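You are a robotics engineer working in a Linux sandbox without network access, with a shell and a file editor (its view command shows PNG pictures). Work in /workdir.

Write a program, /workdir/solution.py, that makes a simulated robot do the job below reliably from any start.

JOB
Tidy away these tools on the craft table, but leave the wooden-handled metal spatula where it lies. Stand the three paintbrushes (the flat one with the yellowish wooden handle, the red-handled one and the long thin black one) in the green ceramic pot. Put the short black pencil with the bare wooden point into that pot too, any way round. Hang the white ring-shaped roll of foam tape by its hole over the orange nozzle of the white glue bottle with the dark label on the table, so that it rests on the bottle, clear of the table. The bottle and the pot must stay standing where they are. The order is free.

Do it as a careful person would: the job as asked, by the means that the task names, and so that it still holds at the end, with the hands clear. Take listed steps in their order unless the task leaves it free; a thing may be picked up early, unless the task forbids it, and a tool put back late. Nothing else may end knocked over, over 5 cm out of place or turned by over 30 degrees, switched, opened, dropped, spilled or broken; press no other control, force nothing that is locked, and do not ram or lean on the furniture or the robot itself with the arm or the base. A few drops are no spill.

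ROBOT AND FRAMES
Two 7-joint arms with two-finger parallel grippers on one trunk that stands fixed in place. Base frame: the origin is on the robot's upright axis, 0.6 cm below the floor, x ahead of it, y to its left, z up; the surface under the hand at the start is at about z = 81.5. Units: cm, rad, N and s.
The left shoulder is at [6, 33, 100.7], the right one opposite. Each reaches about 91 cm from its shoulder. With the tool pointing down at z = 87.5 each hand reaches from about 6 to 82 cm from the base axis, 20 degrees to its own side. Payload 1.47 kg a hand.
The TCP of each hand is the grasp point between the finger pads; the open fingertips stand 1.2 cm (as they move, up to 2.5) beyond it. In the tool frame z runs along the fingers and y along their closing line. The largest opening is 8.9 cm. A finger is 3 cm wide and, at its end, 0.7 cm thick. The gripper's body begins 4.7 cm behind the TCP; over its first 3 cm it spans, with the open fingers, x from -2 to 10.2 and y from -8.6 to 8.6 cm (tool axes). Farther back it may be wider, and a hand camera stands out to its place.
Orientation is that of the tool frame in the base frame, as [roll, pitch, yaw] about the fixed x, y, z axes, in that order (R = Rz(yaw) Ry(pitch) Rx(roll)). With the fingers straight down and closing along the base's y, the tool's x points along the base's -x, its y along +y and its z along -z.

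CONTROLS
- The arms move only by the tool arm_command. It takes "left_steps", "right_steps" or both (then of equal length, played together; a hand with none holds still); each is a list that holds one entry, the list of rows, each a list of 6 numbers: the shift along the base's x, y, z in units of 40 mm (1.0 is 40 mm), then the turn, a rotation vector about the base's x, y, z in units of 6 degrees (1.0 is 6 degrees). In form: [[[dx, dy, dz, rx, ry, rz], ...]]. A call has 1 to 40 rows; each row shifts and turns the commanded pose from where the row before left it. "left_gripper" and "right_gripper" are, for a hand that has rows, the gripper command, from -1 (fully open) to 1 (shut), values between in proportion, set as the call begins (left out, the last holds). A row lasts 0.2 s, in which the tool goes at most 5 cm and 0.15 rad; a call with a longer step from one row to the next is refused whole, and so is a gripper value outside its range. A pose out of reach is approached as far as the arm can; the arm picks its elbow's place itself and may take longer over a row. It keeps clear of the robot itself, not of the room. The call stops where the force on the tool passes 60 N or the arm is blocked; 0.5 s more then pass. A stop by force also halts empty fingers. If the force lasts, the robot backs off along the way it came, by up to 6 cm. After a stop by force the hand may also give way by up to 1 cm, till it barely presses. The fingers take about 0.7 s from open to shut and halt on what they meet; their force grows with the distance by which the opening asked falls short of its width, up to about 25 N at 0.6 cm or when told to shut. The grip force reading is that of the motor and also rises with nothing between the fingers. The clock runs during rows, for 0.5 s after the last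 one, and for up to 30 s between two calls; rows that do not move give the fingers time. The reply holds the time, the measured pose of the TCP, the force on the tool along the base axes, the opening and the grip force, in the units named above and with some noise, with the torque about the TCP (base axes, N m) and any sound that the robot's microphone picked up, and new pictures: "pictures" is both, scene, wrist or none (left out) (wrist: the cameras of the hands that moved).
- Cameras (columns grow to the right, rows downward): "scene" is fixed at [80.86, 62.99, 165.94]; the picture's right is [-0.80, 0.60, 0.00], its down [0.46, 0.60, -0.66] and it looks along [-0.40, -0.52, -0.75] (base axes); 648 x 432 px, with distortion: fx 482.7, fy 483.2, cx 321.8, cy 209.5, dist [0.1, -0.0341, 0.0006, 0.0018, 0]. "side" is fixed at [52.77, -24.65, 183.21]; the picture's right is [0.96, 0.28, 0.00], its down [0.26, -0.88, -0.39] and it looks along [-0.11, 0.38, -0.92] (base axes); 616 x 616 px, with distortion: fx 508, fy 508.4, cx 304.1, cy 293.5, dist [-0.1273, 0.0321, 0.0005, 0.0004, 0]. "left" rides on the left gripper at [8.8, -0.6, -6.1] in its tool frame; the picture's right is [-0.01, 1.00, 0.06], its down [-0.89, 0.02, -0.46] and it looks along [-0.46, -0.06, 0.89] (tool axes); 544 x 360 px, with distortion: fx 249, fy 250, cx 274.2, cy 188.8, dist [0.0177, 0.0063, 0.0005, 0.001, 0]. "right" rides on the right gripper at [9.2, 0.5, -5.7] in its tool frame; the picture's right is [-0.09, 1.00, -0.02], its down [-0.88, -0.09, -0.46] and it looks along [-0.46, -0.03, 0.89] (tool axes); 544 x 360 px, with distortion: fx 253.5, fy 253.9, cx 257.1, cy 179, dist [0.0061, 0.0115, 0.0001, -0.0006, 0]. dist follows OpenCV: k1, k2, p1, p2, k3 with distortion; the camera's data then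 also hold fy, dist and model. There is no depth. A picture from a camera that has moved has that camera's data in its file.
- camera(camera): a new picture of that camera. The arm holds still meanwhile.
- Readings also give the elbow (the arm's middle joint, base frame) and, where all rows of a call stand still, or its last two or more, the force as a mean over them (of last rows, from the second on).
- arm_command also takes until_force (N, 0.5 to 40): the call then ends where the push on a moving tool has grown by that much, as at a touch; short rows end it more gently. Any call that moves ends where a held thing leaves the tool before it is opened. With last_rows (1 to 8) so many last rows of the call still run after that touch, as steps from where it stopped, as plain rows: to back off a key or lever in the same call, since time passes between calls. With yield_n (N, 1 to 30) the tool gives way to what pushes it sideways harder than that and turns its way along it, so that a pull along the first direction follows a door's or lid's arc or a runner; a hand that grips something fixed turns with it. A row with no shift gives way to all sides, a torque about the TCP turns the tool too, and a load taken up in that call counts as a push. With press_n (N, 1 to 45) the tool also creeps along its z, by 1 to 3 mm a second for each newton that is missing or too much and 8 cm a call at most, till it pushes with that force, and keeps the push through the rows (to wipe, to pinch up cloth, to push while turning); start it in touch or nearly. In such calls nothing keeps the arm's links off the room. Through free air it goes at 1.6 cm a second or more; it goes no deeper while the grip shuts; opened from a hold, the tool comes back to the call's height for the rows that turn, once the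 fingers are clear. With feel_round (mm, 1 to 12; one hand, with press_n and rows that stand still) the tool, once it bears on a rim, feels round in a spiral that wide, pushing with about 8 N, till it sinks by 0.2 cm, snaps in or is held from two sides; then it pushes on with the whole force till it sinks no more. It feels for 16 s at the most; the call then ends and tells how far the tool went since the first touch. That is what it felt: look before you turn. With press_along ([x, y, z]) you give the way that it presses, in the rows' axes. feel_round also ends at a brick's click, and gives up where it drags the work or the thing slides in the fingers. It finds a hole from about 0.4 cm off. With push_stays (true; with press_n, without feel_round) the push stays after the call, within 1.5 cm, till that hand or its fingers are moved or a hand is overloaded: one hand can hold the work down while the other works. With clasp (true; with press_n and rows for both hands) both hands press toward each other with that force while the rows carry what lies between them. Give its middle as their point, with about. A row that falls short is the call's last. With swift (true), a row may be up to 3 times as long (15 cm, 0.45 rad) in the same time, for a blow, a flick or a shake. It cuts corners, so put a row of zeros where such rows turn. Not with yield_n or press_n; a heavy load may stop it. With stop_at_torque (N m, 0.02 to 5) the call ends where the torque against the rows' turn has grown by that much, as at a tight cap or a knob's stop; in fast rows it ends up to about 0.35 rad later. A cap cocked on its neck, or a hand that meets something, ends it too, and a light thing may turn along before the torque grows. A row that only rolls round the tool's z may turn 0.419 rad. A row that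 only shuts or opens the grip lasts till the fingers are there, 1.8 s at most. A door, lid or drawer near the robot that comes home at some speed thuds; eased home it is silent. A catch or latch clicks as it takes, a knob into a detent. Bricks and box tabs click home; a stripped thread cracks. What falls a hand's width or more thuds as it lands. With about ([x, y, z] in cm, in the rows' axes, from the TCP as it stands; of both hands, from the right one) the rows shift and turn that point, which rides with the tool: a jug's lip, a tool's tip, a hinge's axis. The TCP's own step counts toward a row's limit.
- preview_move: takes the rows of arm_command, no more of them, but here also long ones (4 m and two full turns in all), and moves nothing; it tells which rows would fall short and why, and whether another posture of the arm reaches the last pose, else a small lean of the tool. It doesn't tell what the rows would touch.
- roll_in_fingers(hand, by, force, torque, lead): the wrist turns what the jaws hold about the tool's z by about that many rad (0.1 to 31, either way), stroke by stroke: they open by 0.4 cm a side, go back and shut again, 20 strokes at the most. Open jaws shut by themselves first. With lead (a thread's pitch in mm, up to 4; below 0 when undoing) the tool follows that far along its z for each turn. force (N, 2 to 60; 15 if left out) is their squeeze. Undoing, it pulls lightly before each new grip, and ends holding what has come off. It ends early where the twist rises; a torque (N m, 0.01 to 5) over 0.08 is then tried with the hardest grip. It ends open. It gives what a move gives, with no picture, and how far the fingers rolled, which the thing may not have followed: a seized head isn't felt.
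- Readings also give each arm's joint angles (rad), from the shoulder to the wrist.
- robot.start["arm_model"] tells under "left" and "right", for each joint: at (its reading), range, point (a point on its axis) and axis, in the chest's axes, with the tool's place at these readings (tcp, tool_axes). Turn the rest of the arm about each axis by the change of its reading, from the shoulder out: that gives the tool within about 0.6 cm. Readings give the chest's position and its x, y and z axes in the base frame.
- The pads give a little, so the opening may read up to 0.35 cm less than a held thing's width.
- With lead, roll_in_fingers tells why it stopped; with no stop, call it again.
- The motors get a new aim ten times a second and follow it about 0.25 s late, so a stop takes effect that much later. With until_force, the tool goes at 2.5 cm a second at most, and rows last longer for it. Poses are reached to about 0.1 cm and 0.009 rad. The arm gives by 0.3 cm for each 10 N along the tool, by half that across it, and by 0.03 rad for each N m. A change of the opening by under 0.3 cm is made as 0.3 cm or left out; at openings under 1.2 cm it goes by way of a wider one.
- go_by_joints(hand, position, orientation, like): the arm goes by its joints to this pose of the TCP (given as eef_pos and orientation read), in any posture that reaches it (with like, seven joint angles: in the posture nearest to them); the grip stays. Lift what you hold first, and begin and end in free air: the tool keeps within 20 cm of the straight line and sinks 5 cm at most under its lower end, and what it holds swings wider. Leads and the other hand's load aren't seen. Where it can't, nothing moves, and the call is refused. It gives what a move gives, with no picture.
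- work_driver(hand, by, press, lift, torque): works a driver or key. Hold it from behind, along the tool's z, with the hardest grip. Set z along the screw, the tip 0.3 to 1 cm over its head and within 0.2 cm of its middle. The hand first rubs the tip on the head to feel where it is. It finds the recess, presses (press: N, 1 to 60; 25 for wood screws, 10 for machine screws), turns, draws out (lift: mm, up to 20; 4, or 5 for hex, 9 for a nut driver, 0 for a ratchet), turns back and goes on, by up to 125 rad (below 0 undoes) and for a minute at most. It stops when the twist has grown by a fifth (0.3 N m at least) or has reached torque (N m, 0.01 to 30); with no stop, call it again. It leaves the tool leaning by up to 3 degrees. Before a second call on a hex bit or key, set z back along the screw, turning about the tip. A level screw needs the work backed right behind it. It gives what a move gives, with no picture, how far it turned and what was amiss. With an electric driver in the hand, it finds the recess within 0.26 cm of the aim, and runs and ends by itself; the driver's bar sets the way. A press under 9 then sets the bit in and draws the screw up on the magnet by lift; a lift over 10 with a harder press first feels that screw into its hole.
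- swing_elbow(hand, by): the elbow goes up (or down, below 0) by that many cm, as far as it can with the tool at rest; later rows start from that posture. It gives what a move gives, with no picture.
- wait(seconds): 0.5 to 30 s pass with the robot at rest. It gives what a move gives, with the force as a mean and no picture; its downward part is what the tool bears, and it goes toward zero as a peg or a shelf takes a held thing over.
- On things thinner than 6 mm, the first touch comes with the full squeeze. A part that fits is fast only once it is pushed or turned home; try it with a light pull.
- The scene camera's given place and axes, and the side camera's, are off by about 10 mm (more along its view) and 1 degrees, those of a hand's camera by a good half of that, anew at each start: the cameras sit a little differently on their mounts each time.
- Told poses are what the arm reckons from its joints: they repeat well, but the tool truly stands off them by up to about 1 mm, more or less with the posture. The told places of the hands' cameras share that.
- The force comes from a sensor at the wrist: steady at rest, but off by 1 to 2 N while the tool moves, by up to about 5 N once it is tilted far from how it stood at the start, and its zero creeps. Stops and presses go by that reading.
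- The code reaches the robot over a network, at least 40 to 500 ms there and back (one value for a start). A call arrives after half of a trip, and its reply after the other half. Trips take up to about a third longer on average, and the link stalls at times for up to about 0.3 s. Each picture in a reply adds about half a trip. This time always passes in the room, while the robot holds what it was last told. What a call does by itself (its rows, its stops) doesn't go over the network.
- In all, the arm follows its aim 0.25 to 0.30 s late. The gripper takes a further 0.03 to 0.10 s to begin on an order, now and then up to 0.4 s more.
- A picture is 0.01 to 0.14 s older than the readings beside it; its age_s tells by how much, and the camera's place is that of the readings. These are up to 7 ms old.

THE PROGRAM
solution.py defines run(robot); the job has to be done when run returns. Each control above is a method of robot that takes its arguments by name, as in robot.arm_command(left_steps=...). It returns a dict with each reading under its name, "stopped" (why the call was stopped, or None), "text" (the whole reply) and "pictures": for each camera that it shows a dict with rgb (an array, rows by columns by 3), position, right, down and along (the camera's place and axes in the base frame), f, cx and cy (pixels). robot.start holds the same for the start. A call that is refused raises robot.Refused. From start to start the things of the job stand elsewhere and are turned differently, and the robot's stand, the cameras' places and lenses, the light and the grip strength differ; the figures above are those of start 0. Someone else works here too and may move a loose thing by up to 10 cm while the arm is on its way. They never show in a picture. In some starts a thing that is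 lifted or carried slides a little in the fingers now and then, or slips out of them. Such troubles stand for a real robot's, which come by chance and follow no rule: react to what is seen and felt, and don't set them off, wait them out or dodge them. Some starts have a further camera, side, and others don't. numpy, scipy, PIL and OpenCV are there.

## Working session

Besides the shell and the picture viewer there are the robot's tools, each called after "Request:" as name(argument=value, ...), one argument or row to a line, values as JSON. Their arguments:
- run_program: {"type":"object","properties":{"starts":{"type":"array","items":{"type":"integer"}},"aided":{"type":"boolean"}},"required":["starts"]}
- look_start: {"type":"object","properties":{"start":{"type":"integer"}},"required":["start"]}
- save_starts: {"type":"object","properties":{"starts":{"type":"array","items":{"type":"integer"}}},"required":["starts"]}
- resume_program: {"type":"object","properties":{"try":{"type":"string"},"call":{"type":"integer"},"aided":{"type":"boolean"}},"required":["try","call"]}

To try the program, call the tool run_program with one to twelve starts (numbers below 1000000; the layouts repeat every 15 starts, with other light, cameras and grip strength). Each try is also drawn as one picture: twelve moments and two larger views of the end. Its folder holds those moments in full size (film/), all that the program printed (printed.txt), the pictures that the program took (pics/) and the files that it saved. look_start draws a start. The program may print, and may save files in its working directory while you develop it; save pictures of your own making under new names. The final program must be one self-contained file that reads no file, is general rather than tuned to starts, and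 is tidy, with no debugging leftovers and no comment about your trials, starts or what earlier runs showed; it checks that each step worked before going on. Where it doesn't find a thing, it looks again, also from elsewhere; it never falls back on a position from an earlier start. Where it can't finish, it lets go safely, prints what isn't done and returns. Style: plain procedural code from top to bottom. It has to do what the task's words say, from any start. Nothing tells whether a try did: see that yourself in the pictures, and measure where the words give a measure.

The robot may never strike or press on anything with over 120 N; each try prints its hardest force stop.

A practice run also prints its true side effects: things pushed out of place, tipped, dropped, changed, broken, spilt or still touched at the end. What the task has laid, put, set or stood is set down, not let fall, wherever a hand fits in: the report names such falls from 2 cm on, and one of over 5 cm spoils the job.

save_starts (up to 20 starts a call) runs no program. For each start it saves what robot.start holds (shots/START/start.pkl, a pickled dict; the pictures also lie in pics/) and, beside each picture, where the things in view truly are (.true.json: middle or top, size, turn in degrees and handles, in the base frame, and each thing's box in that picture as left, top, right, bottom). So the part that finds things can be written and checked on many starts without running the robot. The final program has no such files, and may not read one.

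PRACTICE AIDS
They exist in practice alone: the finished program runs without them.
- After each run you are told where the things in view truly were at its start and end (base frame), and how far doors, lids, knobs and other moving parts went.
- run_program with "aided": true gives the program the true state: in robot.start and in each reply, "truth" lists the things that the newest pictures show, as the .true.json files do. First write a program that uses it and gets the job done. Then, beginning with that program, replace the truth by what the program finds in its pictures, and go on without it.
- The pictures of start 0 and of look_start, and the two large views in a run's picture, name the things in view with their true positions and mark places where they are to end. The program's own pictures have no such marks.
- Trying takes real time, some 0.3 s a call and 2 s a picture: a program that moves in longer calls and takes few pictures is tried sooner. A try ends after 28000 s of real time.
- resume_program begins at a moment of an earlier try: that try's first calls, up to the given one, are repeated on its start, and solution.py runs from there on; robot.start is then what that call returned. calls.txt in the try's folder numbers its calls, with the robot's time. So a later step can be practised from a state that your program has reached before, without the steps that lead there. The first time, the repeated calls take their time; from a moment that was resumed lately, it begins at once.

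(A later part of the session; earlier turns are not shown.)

```bash
cd /workdir && cat src/10_head.py src/30_move.py src/70_job.py
```

```text
"""Tidy the craft table: pencil and brushes into the pot, tape ring onto the glue bottle.

Lengths are in cm, angles in rad, all in the base frame. A pose is
[x, y, z, roll, pitch, yaw]: at zero roll and pitch the fingers point down, yaw is the side
on which the hand's camera sits, and a pitch below zero points the fingers toward that side.
"""
import itertools
from collections import Counter
from types import SimpleNamespace as Record

import cv2
import numpy as np
from scipy import ndimage
from scipy.optimize import least_squares, minimize
from scipy.spatial.transform import Rotation

PI = np.pi
UP = np.array([0.0, 0.0, 1.0])
SIDE = {"left": 1, "right": -1}
FINGERS_DOWN = Rotation.from_rotvec([PI, 0.0, 0.0])

FULL_OPENING = 8.89
FINGER_HALF_WIDTH = 1.5
CAMERA_PLACE = (9.0, 0.0, -6.0)
CAMERA_DOWN = -0.47       # pitch at which a hand's camera looks straight down
TRAVEL_HEIGHT = 32.0      # an empty hand travels this high over the table
CLUTTER_HEIGHT = 3.5      # room to leave over other things that lie about
HOVER = 9.0               # height over a grasp for the last look
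WORKSPACE = (20.0, -55.0), (94.0, 58.0)
MOST_TRIES = 80
MOST_SETBACKS = 9         # with any one thing

# From where the left hand looks over the table (x, y, height, pitch, yaw), the high views first.
SURVEY = [(40, 44, 35, -0.47, 0.0), (58, 40, 33, -0.47, 0.0), (46, 26, 35, -0.47, 0.0),
          (38, 8, 25, -0.47, -0.9), (54, 6, 25, -0.47, 0.0), (72, 8, 25, -0.55, 0.0),
          (62, 30, 25, -0.47, 0.0), (56, 16, 25, 0.1, 0.0), (42, 28, 25, -0.47, 1.57)]

NAMES = {"ring": "the foam tape", "pencil": "the pencil", "fine": "the thin black brush",
         "flat": "the flat brush", "red": "the red brush"}

# Tints against the blue-grey table top, as logs of red over green and of green over blue.
BLACK, STEEL, WHITE, BARE_WOOD = (0.03, 0.065), (0.035, 0.08), (0.03, 0.12), (0.08, 0.16)
YELLOW, RED, BROWN = (0.18, 0.42), (0.54, 0.06), (0.18, 0.21)
ORANGE, BEIGE, GREEN = (0.24, 0.5), (0.08, 0.19), (-0.16, 0.21)
UNSEEN = 0.15             # likeness of what cannot be made out

# Lengths of the rods as multiples of the pot's height; their parts as (from, to, width, tone)
# and their yellowest spot, in shares of the length from the end that goes into the pot.
RODS = {
    "pencil": Record(length=0.956, width=0.7, spot=0.12, parts=[
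        (0.04, 0.18, 0.6, BARE_WOOD), (0.18, 0.6, 0.7, BLACK), (0.6, 1.0, 0.7, BLACK)]),
    "fine": Record(length=1.894, width=0.6, spot=0.945, parts=[
        (0.0, 0.4, 0.5, BLACK), (0.4, 0.775, 0.6, BLACK),
        (0.775, 0.9, 0.5, STEEL), (0.9, 1.0, 0.6, BROWN)]),
    "flat": Record(length=2.0, width=0.9, spot=0.95, parts=[
        (0.0, 0.4, 0.8, YELLOW), (0.4, 0.78, 0.9, YELLOW),
        (0.79, 0.89, 0.9, STEEL), (0.9, 1.0, 1.4, ORANGE)]),
    "red": Record(length=1.786, width=1.1, spot=0.92, parts=[
        (0.0, 0.34, 0.95, RED), (0.34, 0.68, 1.1, RED),
        (0.69, 0.82, 0.9, STEEL), (0.84, 1.0, 1.9, BEIGE)]),
}
POT_SIZE = 0.379          # the pot's radius as a share of its height
RING_SIZE = 0.229         # the ring's radius as a share of the bottle's height
CAP_LEVEL = 0.815         # the middle of the bottle's orange part as a share of its height
RING_HOLE = 0.655         # its hole as a share of its size


class Trouble(Exception):
    """A step did not work out."""


def altered(record, **news):
    return Record(**{**vars(record), **news})


# ---------------------------------------------------------------- geometry
#
# A thing has a kind, a point and an axis. For a brush or the pencil (a rod) the point is the
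# end that goes down into the pot; for the ring it is the middle of its lower face.

def wrap(angle):
    return (angle + PI) % (2 * PI) - PI


def norm(vectors):
    return np.sqrt(np.sum(np.square(vectors), axis=-1))


def unit(vectors):
    return vectors / np.maximum(norm(vectors), 1e-9)[..., None]


def heading(angle):
    """Level unit vectors for angles about the upright axis."""
    return np.stack([np.cos(angle), np.sin(angle), np.zeros_like(angle)], axis=-1)


def bearing(vectors):
    return np.arctan2(vectors[..., 1], vectors[..., 0])


def attitude(poses):
    return Rotation.from_euler("yxz", poses[..., [4, 3, 5]]) * FINGERS_DOWN


def tool_axes(poses):
    return attitude(poses).as_matrix()


def pose_for(place, pitch, yaw, point=(0.0, 0.0, 0.0)):
    """The pose that brings a point given in the tool's frame to a place."""
    pose = np.array([0.0, 0.0, 0.0, 0.0, pitch, yaw])
    pose[:3] = place - tool_axes(pose) @ point
    return pose


def shifted(pose, shift):
    return np.concatenate([pose[:3] + shift, pose[3:]])


def drawn_back(pose):
    return shifted(pose, UP - 6 * tool_axes(pose)[:, 2])


def in_tool(pose, points):
    return (points - pose[:3]) @ tool_axes(pose)


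def in_base(pose, points):
    return pose[:3] + points @ tool_axes(pose).T


def segment_distance(points, start, end):
    way = end - start
    share = np.clip((points - start) @ way / (way @ way), 0.0, 1.0)
    return norm(points - start - share[..., None] * way)


def level_grid(low, high, step, height):
    x, y = np.mgrid[low[0]:high[0]:step, low[1]:high[1]:step]
    return np.dstack([x, y, np.full_like(x, height)])


def circle(count):
    return heading(np.arange(count) * 2 * PI / count)


def as_held(pose, thing):
    return altered(thing, point=in_tool(pose, thing.point), axis=thing.axis @ tool_axes(pose))


def as_placed(pose, held):
    return altered(held, point=in_base(pose, held.point), axis=tool_axes(pose) @ held.axis)


def outline(thing):
    """Points along a rod or round the wall of the ring."""
    if thing.kind != "ring":
        return thing.point + np.linspace(0.4, thing.length - 0.4, 13)[:, None] * thing.axis
    tip = Rotation.align_vectors([thing.axis], [UP])[0]
    return thing.point + tip.apply(circle(14) * thing.radius * (1 + RING_HOLE) / 2 + 0.4 * UP)


def distance_from(thing, points):
    if thing.kind == "ring":
        return norm(points - thing.point) - thing.radius
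    return segment_distance(points, thing.point, thing.point + thing.length * thing.axis) - thing.width / 2


def displacement(thing, other):
    return norm(outline(thing) - outline(other)).max()


# ---------------------------------------------------------------- moving

def pose_now(job, hand):
    turn = Rotation.from_euler("xyz", job.reading[hand + "_orientation"]) * FINGERS_DOWN
    return np.append(job.reading[hand + "_eef_pos"], turn.as_euler("yxz")[[1, 0, 2]])


def opening_now(job, hand):
    return job.reading[hand + "_grip_width"]


def rows_along(start, way, stride, swing):
    """Rows of arm_command that lead from a pose through the poses of a way."""
    poses = [start]
    for goal in way:
        change = goal - poses[-1]
        change[5] = wrap(change[5])
        count = max(1, int(np.ceil(max(norm(change[:3]) / stride, norm(change[3:]) / swing))))
        poses.extend(np.linspace(poses[-1], poses[-1] + change, count + 1)[1:])
    poses = np.array(poses)
    turns = attitude(poses)
    return np.hstack([np.diff(poses[:, :3], axis=0) / 4,
                      (turns[1:] * turns[:-1].inv()).as_rotvec(degrees=True) / 6]).tolist()


def command(job, hand, rows, **options):
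    """Play rows, up to the first stop; tells why it stopped, or None."""
    for first in range(0, len(rows), 40):
        job.reading = job.robot.arm_command(**{hand + "_steps": [rows[first:first + 40]]}, **options)
        if job.reading["stopped"]:
            break
    if "left the tool" in str(job.reading["stopped"]):
        job.way_back[hand] = []
        raise Trouble("it slipped out of the fingers")
    return job.reading["stopped"]


def move(job, hand, way, stride=3.5):
    """Go through free air along a way, and make sure that the hand arrives."""
    stopped = command(job, hand, rows_along(pose_now(job, hand), way, stride, 0.12))
    miss = pose_now(job, hand) - way[-1]
    if stopped or norm(miss[:3]) > 0.6 or norm(wrap(miss[3:])) > 0.06:
        raise Trouble(f"the {hand} hand stopped on its way ({stopped or 'out of reach'})")


def feel(job, hand, goal, stride, force):
    """Go slowly toward a pose; tells whether a touch ended the move."""
    rows = rows_along(pose_now(job, hand), [goal], stride, 0.05)
    return bool(command(job, hand, rows, until_force=force))


def set_opening(job, hand, opening):
    grip = np.clip(1 - 2 * opening / FULL_OPENING, -1.0, 1.0)
    command(job, hand, [[0.0] * 6] * 6, **{hand + "_gripper": float(grip)})


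def drawn_in(arm, pose):
    """The pose, brought toward the shoulder as far as the arm's reach demands."""
    fingers = tool_axes(pose)[:, 2]
    for _ in range(40):
        stretch = pose[:3] - 24.7 * fingers - arm.points[0]
        wrist = stretch - 7.6 * unit(stretch - (stretch @ fingers) * fingers)
        if norm(wrist) < 61.0:
            break
        pose = shifted(pose, -max(0.5, norm(wrist) - 61.0) * heading(bearing(wrist)))
    return pose


def aloft(job, hand, pose):
    """A pose at travelling height over the given one."""
    high = shifted(pose, max(0.0, job.table + TRAVEL_HEIGHT - pose[2]) * UP)
    high[4] = np.clip(high[4], -0.6, 0.6)
    return drawn_in(job.arms[hand], high)


def rise(job, hand):
    pose = pose_now(job, hand)
    if pose[2] < job.table + TRAVEL_HEIGHT - 2.5:
        move(job, hand, [aloft(job, hand, pose)])


def jump(job, hand, pose, joints):
    """Change to a pose and a posture, high over the table."""
    job.reading = job.robot.go_by_joints(hand=hand, position=pose[:3].tolist(), like=joints.tolist(),
                                         orientation=attitude(pose).as_euler("xyz").tolist())
    if norm(pose_now(job, hand)[:3] - pose[:3]) > 1.0:
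        raise Trouble(f"the {hand} arm did not change its posture ({job.reading['stopped']})")


def park(job, hand):
    place = np.array([32.0, 48.0 * SIDE[hand], job.table + TRAVEL_HEIGHT + 3])
    if norm(pose_now(job, hand)[:2] - place[:2]) > 2.0:
        rise(job, hand)
        pose = pose_for(place, CAMERA_DOWN / 2, 0.4 * SIDE[hand])
        jump(job, hand, pose, posture(job.arms[hand], pose[None])[0])


def travel(job, hand, pose, joints):
    """Bring an empty hand to a high pose, with the other one out of its way."""
    park(job, "left" if hand == "right" else "right")
    rise(job, hand)
    try:
        jump(job, hand, pose, joints)
    except job.robot.Refused:
        place = np.array([46.0, 20.0 * SIDE[hand], job.table + TRAVEL_HEIGHT + 3])
        between = pose_for(place, 0.0, 0.0)
        jump(job, hand, between, posture(job.arms[hand], between[None])[0])
        jump(job, hand, pose, joints)


# ---------------------------------------------------------------- looking

def look(job, hand):
    return make_view(job, hand, job.robot.camera(camera=hand)["pictures"][hand])


def look_from(job, hand, poses):
    travel(job, hand, poses[0], posture(job.arms[hand], poses[0][None])[0])
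    views = [look(job, hand)]
    for pose in poses[1:]:
        move(job, hand, [pose])
        views.append(look(job, hand))
    return views


def survey_poses(job, hand):
    """The poses for a look over the table, a little different each time."""
    shift = 3.5 * heading(2.4 * job.surveys) * min(job.surveys, 1) + job.table * UP
    return [drawn_in(job.arms[hand], pose_for(shift + [x, y * SIDE[hand], z], pitch, yaw * SIDE[hand]))
            for x, y, z, pitch, yaw in SURVEY]


def survey(job):
    """Look over the whole table with both hands, and note where everything is."""
    if not job.surveys:
        calibrate(job, look_from(job, "left", survey_poses(job, "left")[:3]))
    views = [view for hand in SIDE for view in look_from(job, hand, survey_poses(job, hand))]
    if not job.surveys:
        calibrate(job, views)
        balance(job, views)
    job.surveys += 1
    clear_views = [without(view, brush_solids(job)) for view in views]
    job.pot = find_pot(job, clear_views) or job.pot
    job.bottle = find_bottle(job, clear_views) or job.bottle
    if not (job.pot and job.bottle):
        raise Trouble("the pot or the bottle was not found")
    chart = table_map(job, views, *WORKSPACE)
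    job.lying = {}
    for kind in reversed(NAMES):
        least = (0.65 if kind in ("ring", "pencil") else 0.52) - 0.13 * (kind in job.missed)
        thing = find_lying(job, chart, kind, least)
        if thing:
            job.lying[kind] = thing
            job.placed.pop(kind, None)
    job.missed = [kind for kind in NAMES if kind not in job.lying and kind not in job.placed]
    job.maps = map_clutter(job, chart)


def look_down_on(job, hand, kind):
    """Two views from above of the place where a thing belongs."""
    top = (job.bottle if kind == "ring" else job.pot).top
    hand = hand or ("left" if top[1] > 0 else "right")
    places = [[top[0] - 3, top[1] + aside * SIDE[hand], job.table + 42] for aside in (6, -6)]
    return look_from(job, hand, [drawn_in(job.arms[hand], pose_for(place, CAMERA_DOWN, 0.0, CAMERA_PLACE))
                                 for place in places])


def seen_in_place(job, views, thing):
    """Tells whether views show a thing where it belongs, and notes how things are there now."""
    if thing.kind == "ring":
        middle = job.bottle.top - 0.35 * (job.bottle.top[2] - job.table) * UP
        shown = min(ring_shows(view, middle, thing.radius, 1.0) for view in views)
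        seen = {"ring": altered(thing, point=middle, axis=UP)} if shown > 0.8 else {}
    else:
        pot = fit_pot(job, views, job.pot.top, [job.pot.top[2] - job.table])
        if pot.likeness > 0.45:
            job.pot.top[:2] = pot.top[:2]
        rods = [find_standing(job, views, rod) for rod in [thing] + standing_brushes(job)]
        seen = {rod.kind: rod for rod in rods if rod.likeness > (0.22 if rod.kind == "pencil" else 0.34)}
    job.placed.update(seen)
    return thing.kind in seen


def look_for_missed(job):
    """A thing that is not on the table may have slipped from the fingers into its place."""
    for kind in job.missed:
        if kind not in job.taken or not seen_in_place(job, look_down_on(job, None, kind), job.taken[kind]):
            job.setbacks[kind] += 3


def check_placed(job, hand, thing):
    """A thing let go in its place may be hidden there, but must not be lying beside it."""
    views = look_down_on(job, hand, thing.kind)
    if seen_in_place(job, views, thing):
        return
    if find_lying(job, table_map(job, views, thing.point - 25, thing.point + 25), thing.kind, 0.6):
        raise Trouble("it did not stay in its place")
    job.placed[thing.kind] = thing
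    if thing.kind != "ring":
        thing.axis = unit(job.pot.top + job.pot.inner * heading(bearing(thing.axis)) - thing.point)


# ---------------------------------------------------------------- handling

def come_over(job, plan):
    """Hover over the grasp with open fingers; gives the thing as now seen, and the last view."""
    expected = as_placed(plan.grasp, plan.held)
    travel(job, plan.hand, plan.top, plan.top_joints)
    set_opening(job, plan.hand, plan.held.loose)
    views = [look(job, plan.hand)]
    move(job, plan.hand, [plan.high, plan.hover])
    views.append(look(job, plan.hand))
    middle = outline(expected).mean(axis=0)
    chart = table_map(job, views, middle - 20, middle + 20, 0.65 if expected.kind == "ring" else 0.42)
    return find_lying(job, chart, expected.kind, 0.55, expected), views[-1]


def corrected_grasp(plan, seen):
    """The planned grasp, carried along to where the thing is seen."""
    expected = as_placed(plan.grasp, plan.held)
    turn = 0.0 if seen.kind == "ring" else wrap(bearing(seen.axis) - bearing(expected.axis))
    return pose_for(seen.point, plan.grasp[4], plan.grasp[5] + turn, plan.held.point)


def check_unmoved(job, thing, before, after):
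    """Compare the views from over the thing and from the table, unless that has misled at this place."""
    if thing.kind in job.doubted and displacement(thing, job.doubted.pop(thing.kind)) < 1.0:
        return
    if thing.kind == "ring":
        moved = ring_shows(after, thing.point + 0.6 * UP, thing.radius, 0.3) < 0.65
    else:
        moved = change_along(thing, before, after) > 2.8
    if moved:
        job.doubted[thing.kind] = thing
        raise Trouble("it seems to have moved")


def check_reach(job, plan):
    way = [plan.grasp, *plan.way, plan.down, plan.away, aloft(job, plan.hand, plan.away)]
    rows = rows_along(pose_now(job, plan.hand), way, 10.0, 0.3)[:40]
    if "fall short" in job.robot.preview_move(**{plan.hand + "_steps": [rows]})["text"]:
        raise Trouble("the arm cannot follow the planned way")


def check_hold(job, plan):
    """Make sure that the thing is between the fingers: a rod by the opening, the ring by sight."""
    held = plan.held
    if held.kind == "ring":
        middle = in_base(pose_now(job, plan.hand), held.point) + 0.6 * UP
        holds = ring_shows(look(job, plan.hand), middle, held.radius, 0.6) > 0.6
    else:
        holds = 0.5 * held.width < opening_now(job, plan.hand) < held.width + 0.35
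    if not holds:
        raise Trouble("it is not in the fingers")


def pick_up(job, plan, seen, view):
    """Lower the fingertips to the table round the thing, shut them and lift it."""
    hand, held = plan.hand, plan.held
    reach_less = (finger_end(held.tight) - finger_end(held.loose)) * tool_axes(plan.grasp)[:, 2]
    touch = shifted(plan.grasp, reach_less)
    move(job, hand, [shifted(touch, (CLUTTER_HEIGHT + 0.5) * UP)], 2.5)
    if not feel(job, hand, shifted(touch, 0.7 * UP), 0.35, 4.0):
        feel(job, hand, shifted(touch, -0.5 * UP), 0.08, 3.0)
    if pose_now(job, hand)[2] > touch[2] + 0.45:
        raise Trouble("a finger met something above the table")
    check_unmoved(job, seen, view, look(job, hand))
    if norm(reach_less) > 0.1:
        move(job, hand, [shifted(pose_now(job, hand), 0.1 * UP - reach_less)])
    plan.grasp = pose_now(job, hand)
    job.way_back[hand] = [plan.grasp]
    set_opening(job, hand, held.tight)
    check_hold(job, plan)


def carry(job, plan):
    for pose in plan.way:
        if norm(pose - job.way_back[plan.hand][0]) > 0.01:
            move(job, plan.hand, [pose], 3.0)
            job.way_back[plan.hand].insert(0, pose)
    check_hold(job, plan)


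def let_go(job, hand):
    job.way_back[hand] = []
    set_opening(job, hand, 1.15 * opening_now(job, hand) + 0.95)


def set_down(job, plan):
    """Lower the thing until it rests, let go and draw back; gives the thing as it was left."""
    hand, held = plan.hand, plan.held
    if plan.target == "table":
        move(job, hand, [shifted(plan.down, 2 * UP)], 2.5)
    stride, force = {"table": (0.1, 3.0), "pot": (0.35, 3.0), "bottle": (0.25, 2.0)}[plan.target]
    feel(job, hand, plan.down, stride, force)
    if pose_now(job, hand)[2] > plan.down[2] + (2.5 if plan.target == "bottle" else 1.8):
        raise Trouble("it did not go all the way down")
    if plan.target == "pot":
        check_hold(job, plan)
    left = as_placed(pose_now(job, hand), held)
    let_go(job, hand)
    move(job, hand, [plan.away], 2.0)
    rise(job, hand)
    return left


def back_off(job, hand):
    """Lay whatever the hand may hold back where it was taken, and lift the hand clear."""
    way = job.way_back[hand]
    if way and opening_now(job, hand) > 0.25:
        if len(way) > 1:
            command(job, hand, rows_along(pose_now(job, hand), way[:-1] + [shifted(way[-1], 4 * UP)], 2.5, 0.1))
            feel(job, hand, way[-1], 0.15, 4.0)
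        let_go(job, hand)
    job.way_back[hand] = []
    pose = pose_now(job, hand)
    if job.pot and norm(pose[:3] - job.pot.top) < 7.0:
        move(job, hand, [drawn_back(pose)], 2.0)
    elif pose[2] < job.table + HOVER:
        move(job, hand, [shifted(pose, HOVER * UP)], 2.5)
    rise(job, hand)


def put_away(job, thing):
    """One try at a thing. Afterwards it is noted as placed or as lying, or else must be looked for."""
    kind = thing.kind
    job.least_room = 0.5 - 0.12 * job.setbacks[kind]
    plan = ring_plan(job, thing) if kind == "ring" else rod_plan(job, thing)
    if not plan:
        job.lying[kind] = thing
        job.setbacks[kind] += 2
        raise Trouble("no hand has room to take it")
    job.tried_grasps.append(plan.grasp)
    seen, view = come_over(job, plan)
    if not seen:
        raise Trouble("it is no longer where it was")
    job.lying[kind] = seen
    if displacement(seen, thing) > 1.2:
        return
    plan.grasp = corrected_grasp(plan, seen)
    check_reach(job, plan)
    pick_up(job, plan, seen, view)
    job.taken[kind] = job.lying.pop(kind)
    carry(job, plan)
    left = set_down(job, plan)
    if plan.target == "table":
        job.lying[kind] = altered(left, point=np.append(left.point[:2], thing.point[2]),
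                                  axis=heading(bearing(left.axis)))
        job.setbacks[kind] += 0.5
    else:
        check_placed(job, plan.hand, left)


# ---------------------------------------------------------------- the job

def turn_of(job, kind):
    """Ring and pencil come first, then the brushes from the pot outward; what has failed waits."""
    is_brush = kind in job.lying and kind not in ("ring", "pencil")
    return job.setbacks[kind] // 4, norm(outline(job.lying[kind])[7] - job.pot.top) if is_brush else 0.0


def tidy(job):
    """Work until a last look over the table shows nothing more that can be done."""
    surveyed = False
    for _ in range(MOST_TRIES):
        waiting = [kind for kind in NAMES if kind not in job.placed and job.setbacks[kind] < MOST_SETBACKS]
        if surveyed and not waiting:
            return
        kind = min(waiting, key=lambda kind: turn_of(job, kind), default=None)
        surveyed = not waiting or any(kind not in job.lying for kind in waiting)
        try:
            for hand in SIDE:
                back_off(job, hand)
            if surveyed:
                survey(job)
                look_for_missed(job)
            else:
                put_away(job, job.lying.pop(kind))
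        except (Trouble, job.robot.Refused) as trouble:
            print(f"Setback with {'the look over the table' if surveyed else NAMES[kind]}: {trouble}.")
            job.setbacks[kind] += 1


def run(robot):
    start = robot.start
    job = Record(robot=robot, reading=start, arms={hand: arm_model(start, hand) for hand in SIDE},
                 table=min(start[hand + "_eef_pos"][2] for hand in SIDE) - TRAVEL_HEIGHT,
                 mounts={hand: np.zeros(6) for hand in SIDE}, table_tones=dict.fromkeys(SIDE, 0),
                 way_back={hand: [] for hand in SIDE}, surveys=0, pot=None, bottle=None,
                 lying={}, placed={}, taken={}, doubted={}, missed=[], tried_grasps=[], setbacks=Counter())
    try:
        tidy(job)
        for hand in SIDE:
            back_off(job, hand)
            park(job, hand)
    except (Trouble, robot.Refused) as trouble:
        print(f"Cannot go on: {trouble}.")
    undone = [name for kind, name in NAMES.items() if kind not in job.placed]
    print("Not put away: " + ", ".join(undone) + "." if undone else "All is put away.")
```

```bash
cd /workdir && cat src/20_arm.py src/40_see.py
```

```text
# ---------------------------------------------------------------- model of the arms

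def arm_model(start, hand):
    model = start["arm_model"][hand]
    chest, axes = np.array(start["chest position"]), np.array(start["chest axes"])
    return Record(at=np.array(model["at"]), limits=np.array(model["range"]),
                  points=chest + model["point"] @ axes, axes=unit(model["axis"] @ axes),
                  tcp=chest + model["tcp"] @ axes, tool=(model["tool_axes"] @ axes).T)


def arm_shape(arm, joints):
    """TCP, tool axes, joint points and joint axes for each row of joint angles."""
    turn = np.tile(np.eye(3), (len(joints), 1, 1))
    place = np.tile(arm.points[0], (len(joints), 1))
    links = np.diff(np.vstack([arm.points, arm.tcp]), axis=0)
    points, axes = [], []
    for axis, link, angle in zip(arm.axes, links, (joints - arm.at).T[..., None, None]):
        points.append(place)
        axes.append(turn @ axis)
        cross = np.cross(np.eye(3), axis)
        turn = turn @ (np.eye(3) + np.sin(angle) * cross + (1 - np.cos(angle)) * (cross @ cross))
        place = place + turn @ link
    return Record(tcp=place, tool=turn @ arm.tool,
                  points=np.stack(points, axis=1), axes=np.stack(axes, axis=1))


def reach(arm, joints, poses, rounds, keep_elbow=False):
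    """Joint angles that reach the poses by the least change, as the robot chooses them."""
    goal = tool_axes(poses)
    for _ in range(rounds):
        shape = arm_shape(arm, joints)
        twist = Rotation.from_matrix(goal @ shape.tool.transpose(0, 2, 1)).as_rotvec()
        error = np.hstack([(poses[:, :3] - shape.tcp) / 100, twist])
        sweep = np.cross(shape.axes, (shape.tcp[:, None] - shape.points) / 100)
        effect = np.concatenate([sweep, shape.axes], axis=2)
        if keep_elbow:
            effect[:, 2] = 0.0
        damped = effect.transpose(0, 2, 1) @ effect + 1e-4 * np.eye(6)
        step = (effect @ np.linalg.solve(damped, error[..., None]))[..., 0]
        joints = joints + step / np.maximum(1.0, norm(step) / 0.5)[:, None]
    return joints


def posture(arm, poses, swivel=0.0):
    """Joint angles for the poses with the elbow up and the third joint at swivel."""
    hand_sign = np.sign(arm.axes[0, 2])
    toward = bearing(poses[:, :3] - arm.points[0])
    joints = np.tile([0.0, 0.0, 0.0, 1.7, 0.0, 1.45, 0.0], (len(poses), 1))
    joints[:, 0] = hand_sign * toward - swivel
    joints[:, 2] = swivel
    joints[:, 6] = hand_sign * (toward - poses[:, 5])
    joints = reach(arm, joints, poses, 16, keep_elbow=True)
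    joints[:, 6] = wrap(joints[:, 6])
    return joints


def finger_end(opening):
    """How far the fingertips stand beyond the TCP."""
    return np.sqrt(5.5 ** 2 - (opening / 2 - 0.9) ** 2) - 3.0


def hand_balls(opening):
    """Balls (x, y, z, radius in the tool's frame) that cover the hand at an opening."""
    balls = [(0, 0, -7, 2.6), (-4, 0, -9.7, 2.5), (6, 0, -10.3, 1.5), (9, 0, -7.2, 2.7),
             (0, 0, -17, 4.6), (0, 0, -21, 4.4), (0, 0, -25, 4.8)]
    for side in (-1, 1):
        inner = opening / 2
        balls += [(x, side * (inner + 0.35), 2.05, 0.5) for x in (-1.1, 0, 1.1)]
        balls += [(x, side * (inner + 0.6), z, 0.7) for x in (-0.9, 0.9) for z in (1, 0, -1, -2)]
        balls += [(0, side * (inner + 2.3), -3, 1.2), (0, side * (inner + 4.3), -4.7, 1.2),
                  (0, side * 1.7, -3.6, 1.5), (0, side * 3.2, -7, 2.6),
                  (0, side * 2.2, -10, 3.4), (0, side * 2, -13.5, 3.7)]
    return np.array(balls, dtype=float)


def body_balls(shape, balls):
    """Centres and radii of balls over the arm's links and of those riding on the tool."""
    elbow, wrist = shape.points[:, 3], shape.points[:, 4]
    forearm = shape.axes[:, 4] * np.sign(np.sum(shape.axes[:, 4] * (wrist - elbow), 1))[:, None]
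    links = [elbow + across * shape.axes[:, 3] for across in (-6, 0, 6)]
    links += [wrist - back * forearm for back in (28, 23, 18, 13)]
    links += [wrist - back * forearm + across * shape.axes[:, 5]
              for back in (9, 4.5, 0) for across in (-4.5, 0, 4.5)]
    riding = shape.tcp[:, None] + balls[..., :3] @ shape.tool.transpose(0, 2, 1)
    centres = np.concatenate([np.stack(links, 1), riding], axis=1)
    return centres, np.concatenate([np.full(len(links), 4.8), balls[:, 3]])


# ---------------------------------------------------------------- judging a way

def pot_distance(pot, points):
    """Distance from the wall of the pot."""
    wall = (pot.radius - pot.inner) / 2
    aside = np.abs(norm(points[..., :2] - pot.top[:2]) - pot.inner - wall) - wall
    over = points[..., 2] - pot.top[2]
    return np.where(over > 0, np.hypot(np.maximum(aside, 0), over), aside)


def map_distance(distances, points):
    """Read a map of distances that covers the workspace in half-cm cells."""
    cell = np.clip(np.rint(2 * (points[..., :2] - WORKSPACE[0])).astype(int), 0, np.array(distances.shape) - 1)
    return distances[cell[..., 0], cell[..., 1]]


def standing_brushes(job):
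    return [thing for kind, thing in job.placed.items() if kind not in ("ring", "pencil")]


def room_around(job, points, ignore=None):
    """Distance from the pot, the brushes in it and the bottle, but for the one to ignore."""
    distances = [distance_from(brush, points) - 0.5 for brush in standing_brushes(job)]
    if ignore != "pot":
        distances.append(pot_distance(job.pot, points))
    if ignore != "bottle":
        top, tall = job.bottle.top, job.bottle.top[2] - job.table
        body = (0.4, 0.24) if "ring" in job.placed else (0.47, 0.2)
        for below, radius in ((0.02, 0.04), (0.2, 0.1), body):
            distances.append(segment_distance(points, top - below * tall * UP, top - tall * UP)
                             - radius * tall)
    return np.min(distances, axis=0)


def room_below(job, points):
    """Distance from the table and from the bulky things on it."""
    height = points[..., 2] - job.table
    return np.minimum(height, np.hypot(map_distance(job.maps.bulky, points), np.maximum(height - CLUTTER_HEIGHT, 0)))


def room_from_robot(job, points):
    """Distance from the robot's mast, from the arms' columns and from the plate that bears them."""
    shoulders = [arm.points[0] for arm in job.arms.values()]
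    off_plate = np.maximum(points - shoulders[0] - [12.0, 0.0, -26.0], 0)[..., ::2]
    return np.min([norm(points[..., :2]) - 5.0, norm(off_plate)]
                  + [segment_distance(points, top, top - 26 * UP) - 11.0 for top in shoulders], axis=0)


def bare_margin(job, points):
    """Distance of points on the table from whatever lies on it."""
    return np.min([map_distance(job.maps.covered, points)]
                  + [distance_from(thing, points) for thing in job.lying.values()], axis=0)


def strain(job, hand, joints, poses, balls, ignore=None):
    """A cost that grows near joint limits and obstacles; infinite where a posture won't do."""
    arm = job.arms[hand]
    shape = arm_shape(arm, joints)
    low = np.maximum(arm.limits[:, 0], [-2.4, -1.6, -1.9, 0.5, -3.1, -0.9, -3.1])
    high = np.minimum(arm.limits[:, 1], [2.4, 1.5, 1.9, 2.85, 3.1, 2.5, 3.1])
    slack = np.minimum(joints - low, high - joints).min(axis=1)
    centres, radii = body_balls(shape, balls)
    room = (room_around(job, centres, ignore) - radii).min(axis=1)
    stout = radii > 1.0
    for room_from in (room_below, room_from_robot):
        room = np.minimum(room, (room_from(job, centres[:, stout]) - radii[stout]).min(axis=1))
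    cost = 10 * np.maximum(0.3 - slack, 0) + np.maximum(2.5 - room, 0) ** 2
    fine = (norm(shape.tcp - poses[:, :3]) < 0.3) & (slack > 0.08) & (room > job.least_room)
    return np.where(fine, cost, np.inf)


def rehearse(job, hand, joints, ways, balls, ignore=None):
    """Follow many ways (way, waypoint, pose) in the model: their costs and last joint angles."""
    ways = np.asarray(ways)
    joints = np.array(np.broadcast_to(joints, (len(ways), 7)))
    costs = np.zeros(len(ways))
    for leg in range(ways.shape[1] - 1):
        start, change = ways[:, leg], ways[:, leg + 1] - ways[:, leg]
        steps = np.ceil(np.maximum(norm(change[:, :3]) / 2.0, norm(change[:, 3:]) / 0.15))
        for step in range(1, int(steps.max()) + 1):
            going = np.isfinite(costs) & (step <= steps)
            if not going.any():
                break
            poses = start[going] + change[going] * (step / steps[going])[:, None]
            joints[going] = reach(job.arms[hand], joints[going], poses, 2)
            costs[going] = np.maximum(costs[going],
                                      strain(job, hand, joints[going], poses, balls, ignore))
    return costs, joints


# ---------------------------------------------------------------- cameras

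def mounted(view, mount):
    """Correct a view's place and axes by how its camera truly sits (shift and turn)."""
    view.axes = Rotation.from_rotvec(mount[3:]).as_matrix() @ view.told_axes
    view.place = view.told_place + mount[:3] @ view.told_axes
    return view


def make_view(job, hand, picture):
    """A picture with its camera. Its tones are in logs: lightness, red over green and
    green over blue, with a fourth layer that is zero where the hand is in the way."""
    red, green, blue = cv2.split(np.log(cv2.GaussianBlur(np.float32(picture["rgb"]), (3, 3), 0.6) + 8))
    lens = np.array([[picture["f"], 0.0, picture["cx"]],
                     [0.0, picture.get("fy", picture["f"]), picture["cy"]], [0.0, 0.0, 1.0]])
    view = Record(hand=hand, rgb=picture["rgb"], lens=lens,
                  distortion=np.array(picture.get("dist", np.zeros(5)), dtype=float),
                  told_place=np.array(picture["position"]),
                  told_axes=np.array([picture["right"], picture["down"], picture["along"]]),
                  tones=np.dstack([(red + green + blue) / 3, red - green, green - blue,
                                   np.ones_like(red)]) - job.table_tones[hand])
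    pose, inner = pose_now(job, hand), opening_now(job, hand) / 2
    finger = [(inner - 0.1, 2.6), (inner + 1.2, 2.6), (inner - 0.1, -2.0), (inner + 1.8, -2.0)]
    link = [(inner, -0.7), (inner + 2.8, -0.7), (0.0, -4.0), (inner + 6.5, -4.5)]
    solids = [[(x, side * y, z) for x in (-1.7, 1.7) for y, z in part]
              for part in (finger, link) for side in (-1, 1)]
    solids.append(list(itertools.product((-3.0, 3.0), (-6.0, 6.0), (-4.5, -6.0))))
    return without(mounted(view, job.mounts[hand]), [in_base(pose, np.array(solid)) for solid in solids])


def project(view, points):
    seen = ((points - view.place) @ view.axes.T).astype(np.float32)
    x, y = (seen[..., axis] / np.maximum(seen[..., 2], 0.5) for axis in (0, 1))
    k1, k2, p1, p2, k3 = view.distortion.tolist()
    square = np.minimum(x * x + y * y, 2.5)
    grow = 1 + square * (k1 + square * (k2 + square * k3)) + 2 * (p1 * y + p2 * x)
    bent = np.stack([x * grow + p2 * square, y * grow + p1 * square], axis=-1)
    return (bent * view.lens.diagonal()[:2] + view.lens[:2, 2]).astype(np.float32)


def sight_lines(view, pixels):
    """Directions of pixels in the camera's own axes."""
    flat = cv2.undistortPoints(np.float64(pixels).reshape(-1, 1, 2), view.lens, view.distortion)
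    return np.insert(flat.reshape(-1, 2), 2, 1.0, axis=1)


def on_level(view, lines, height):
    """Where sight lines meet a level plane."""
    lines = lines @ view.axes
    return view.place + lines * ((height - view.place[2]) / np.minimum(lines[:, 2], -1e-3))[:, None]


def without(view, solids):
    """The view with the outlines of some convex solids blanked."""
    tones = view.tones.copy()
    for corners in solids:
        cv2.fillConvexPoly(tones, cv2.convexHull(np.int32(project(view, corners))), 0)
    return altered(view, tones=tones)


def look_up(image, pixels):
    values = cv2.remap(image, np.float32(pixels).reshape(len(pixels), -1, 2), None, cv2.INTER_LINEAR)
    return values.reshape(*pixels.shape[:-1], -1)


def mean_tones(sums):
    return sums[..., :3] / np.where(sums[..., 3:] > 1e-4, sums[..., 3:], np.float32("nan"))


def tone_sums(views, points):
    return sum(look_up(view.tones, project(view, points))
               * np.float32(40 / norm(points - view.place))[..., None] ** 6 for view in views)


def reader_of(views):
    """A function that tells the tones at points, near views counting most; NaN where unseen."""
    return lambda points: mean_tones(tone_sums(views, points))


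def shared_marks(views):
    """For each pair of views that overlap, their sight lines to the same marks."""
    finder = cv2.SIFT_create(900, contrastThreshold=0.02, enable_precise_upscale=True)
    seen = []
    for view in views:
        marks, looks = finder.detectAndCompute(cv2.cvtColor(view.rgb, cv2.COLOR_RGB2GRAY), None)
        if len(marks) > 20:
            seen.append((view, sight_lines(view, [mark.pt for mark in marks]), looks))
    shared = []
    for (one, lines, looks), (other, other_lines, other_looks) in itertools.combinations(seen, 2):
        pairs = np.array([(best.queryIdx, best.trainIdx)
                          for best, second in cv2.BFMatcher().knnMatch(looks, other_looks, 2)
                          if best.distance < 0.75 * second.distance])
        if len(pairs) >= 10:
            shared.append((one, lines[pairs[:, 0]], other, other_lines[pairs[:, 1]]))
    return shared


def calibrate(job, views):
    """Find the table's height and the cameras' mounts from the grain of the table top."""
    def gaps(pair, height):
        return (on_level(*pair[:2], height) - on_level(*pair[2:], height))[:, :2]

    def misses(guess):
        job.table, job.mounts = guess[0], {"left": guess[1:7], "right": guess[7:]}
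        for view in views:
            mounted(view, job.mounts[view.hand])
        return np.vstack([gaps(pair, job.table) for pair in level])

    def errors(guess, weights):
        return np.append(misses(guess) * weights[:, None], guess[1:] / np.repeat([0.5, 0.01] * 2, 3))

    shared = shared_marks(views)
    height = max(job.table + np.arange(-30.0, 15.0, 0.5),
                 key=lambda z: sum(np.sum(norm(gaps(pair, z)) < 1.0) for pair in shared))
    level = [(pair[0], pair[1][near], pair[2], pair[3][near]) for pair in shared
             for near in [norm(gaps(pair, height)) < 4.0] if near.sum() >= 10]
    if not level:
        raise Trouble("the table top was not recognised")
    guess = np.append(height, np.zeros(12))
    for play in (2.0, 1.0, 0.5, 0.25, 0.15, 0.1, 0.1, 0.1):
        guess = least_squares(errors, guess, args=[1 / np.hypot(play, norm(misses(guess)))], x_scale="jac").x
    misses(guess)


def balance(job, views):
    """Take all tones against that of the blue-grey table top, as each camera shows it."""
    for hand in SIDE:
        own = [view for view in views if view.hand == hand]
        tones = np.concatenate([cv2.blur(view.tones, (5, 5))[::5, ::5].reshape(-1, 4) for view in own])
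        tones = tones[tones[:, 3] > 0.99]
        bluer = tones[warmth(tones) < np.percentile(warmth(tones), 45)]
        table_tone = np.median(bluer, axis=0) * np.float32([1, 1, 1, 0])
        job.table_tones[hand] = job.table_tones[hand] + table_tone
        for view in own:
            view.tones -= table_tone * view.tones[..., 3:]


def warmth(tones):
    return tones[..., 1] + tones[..., 2]
```

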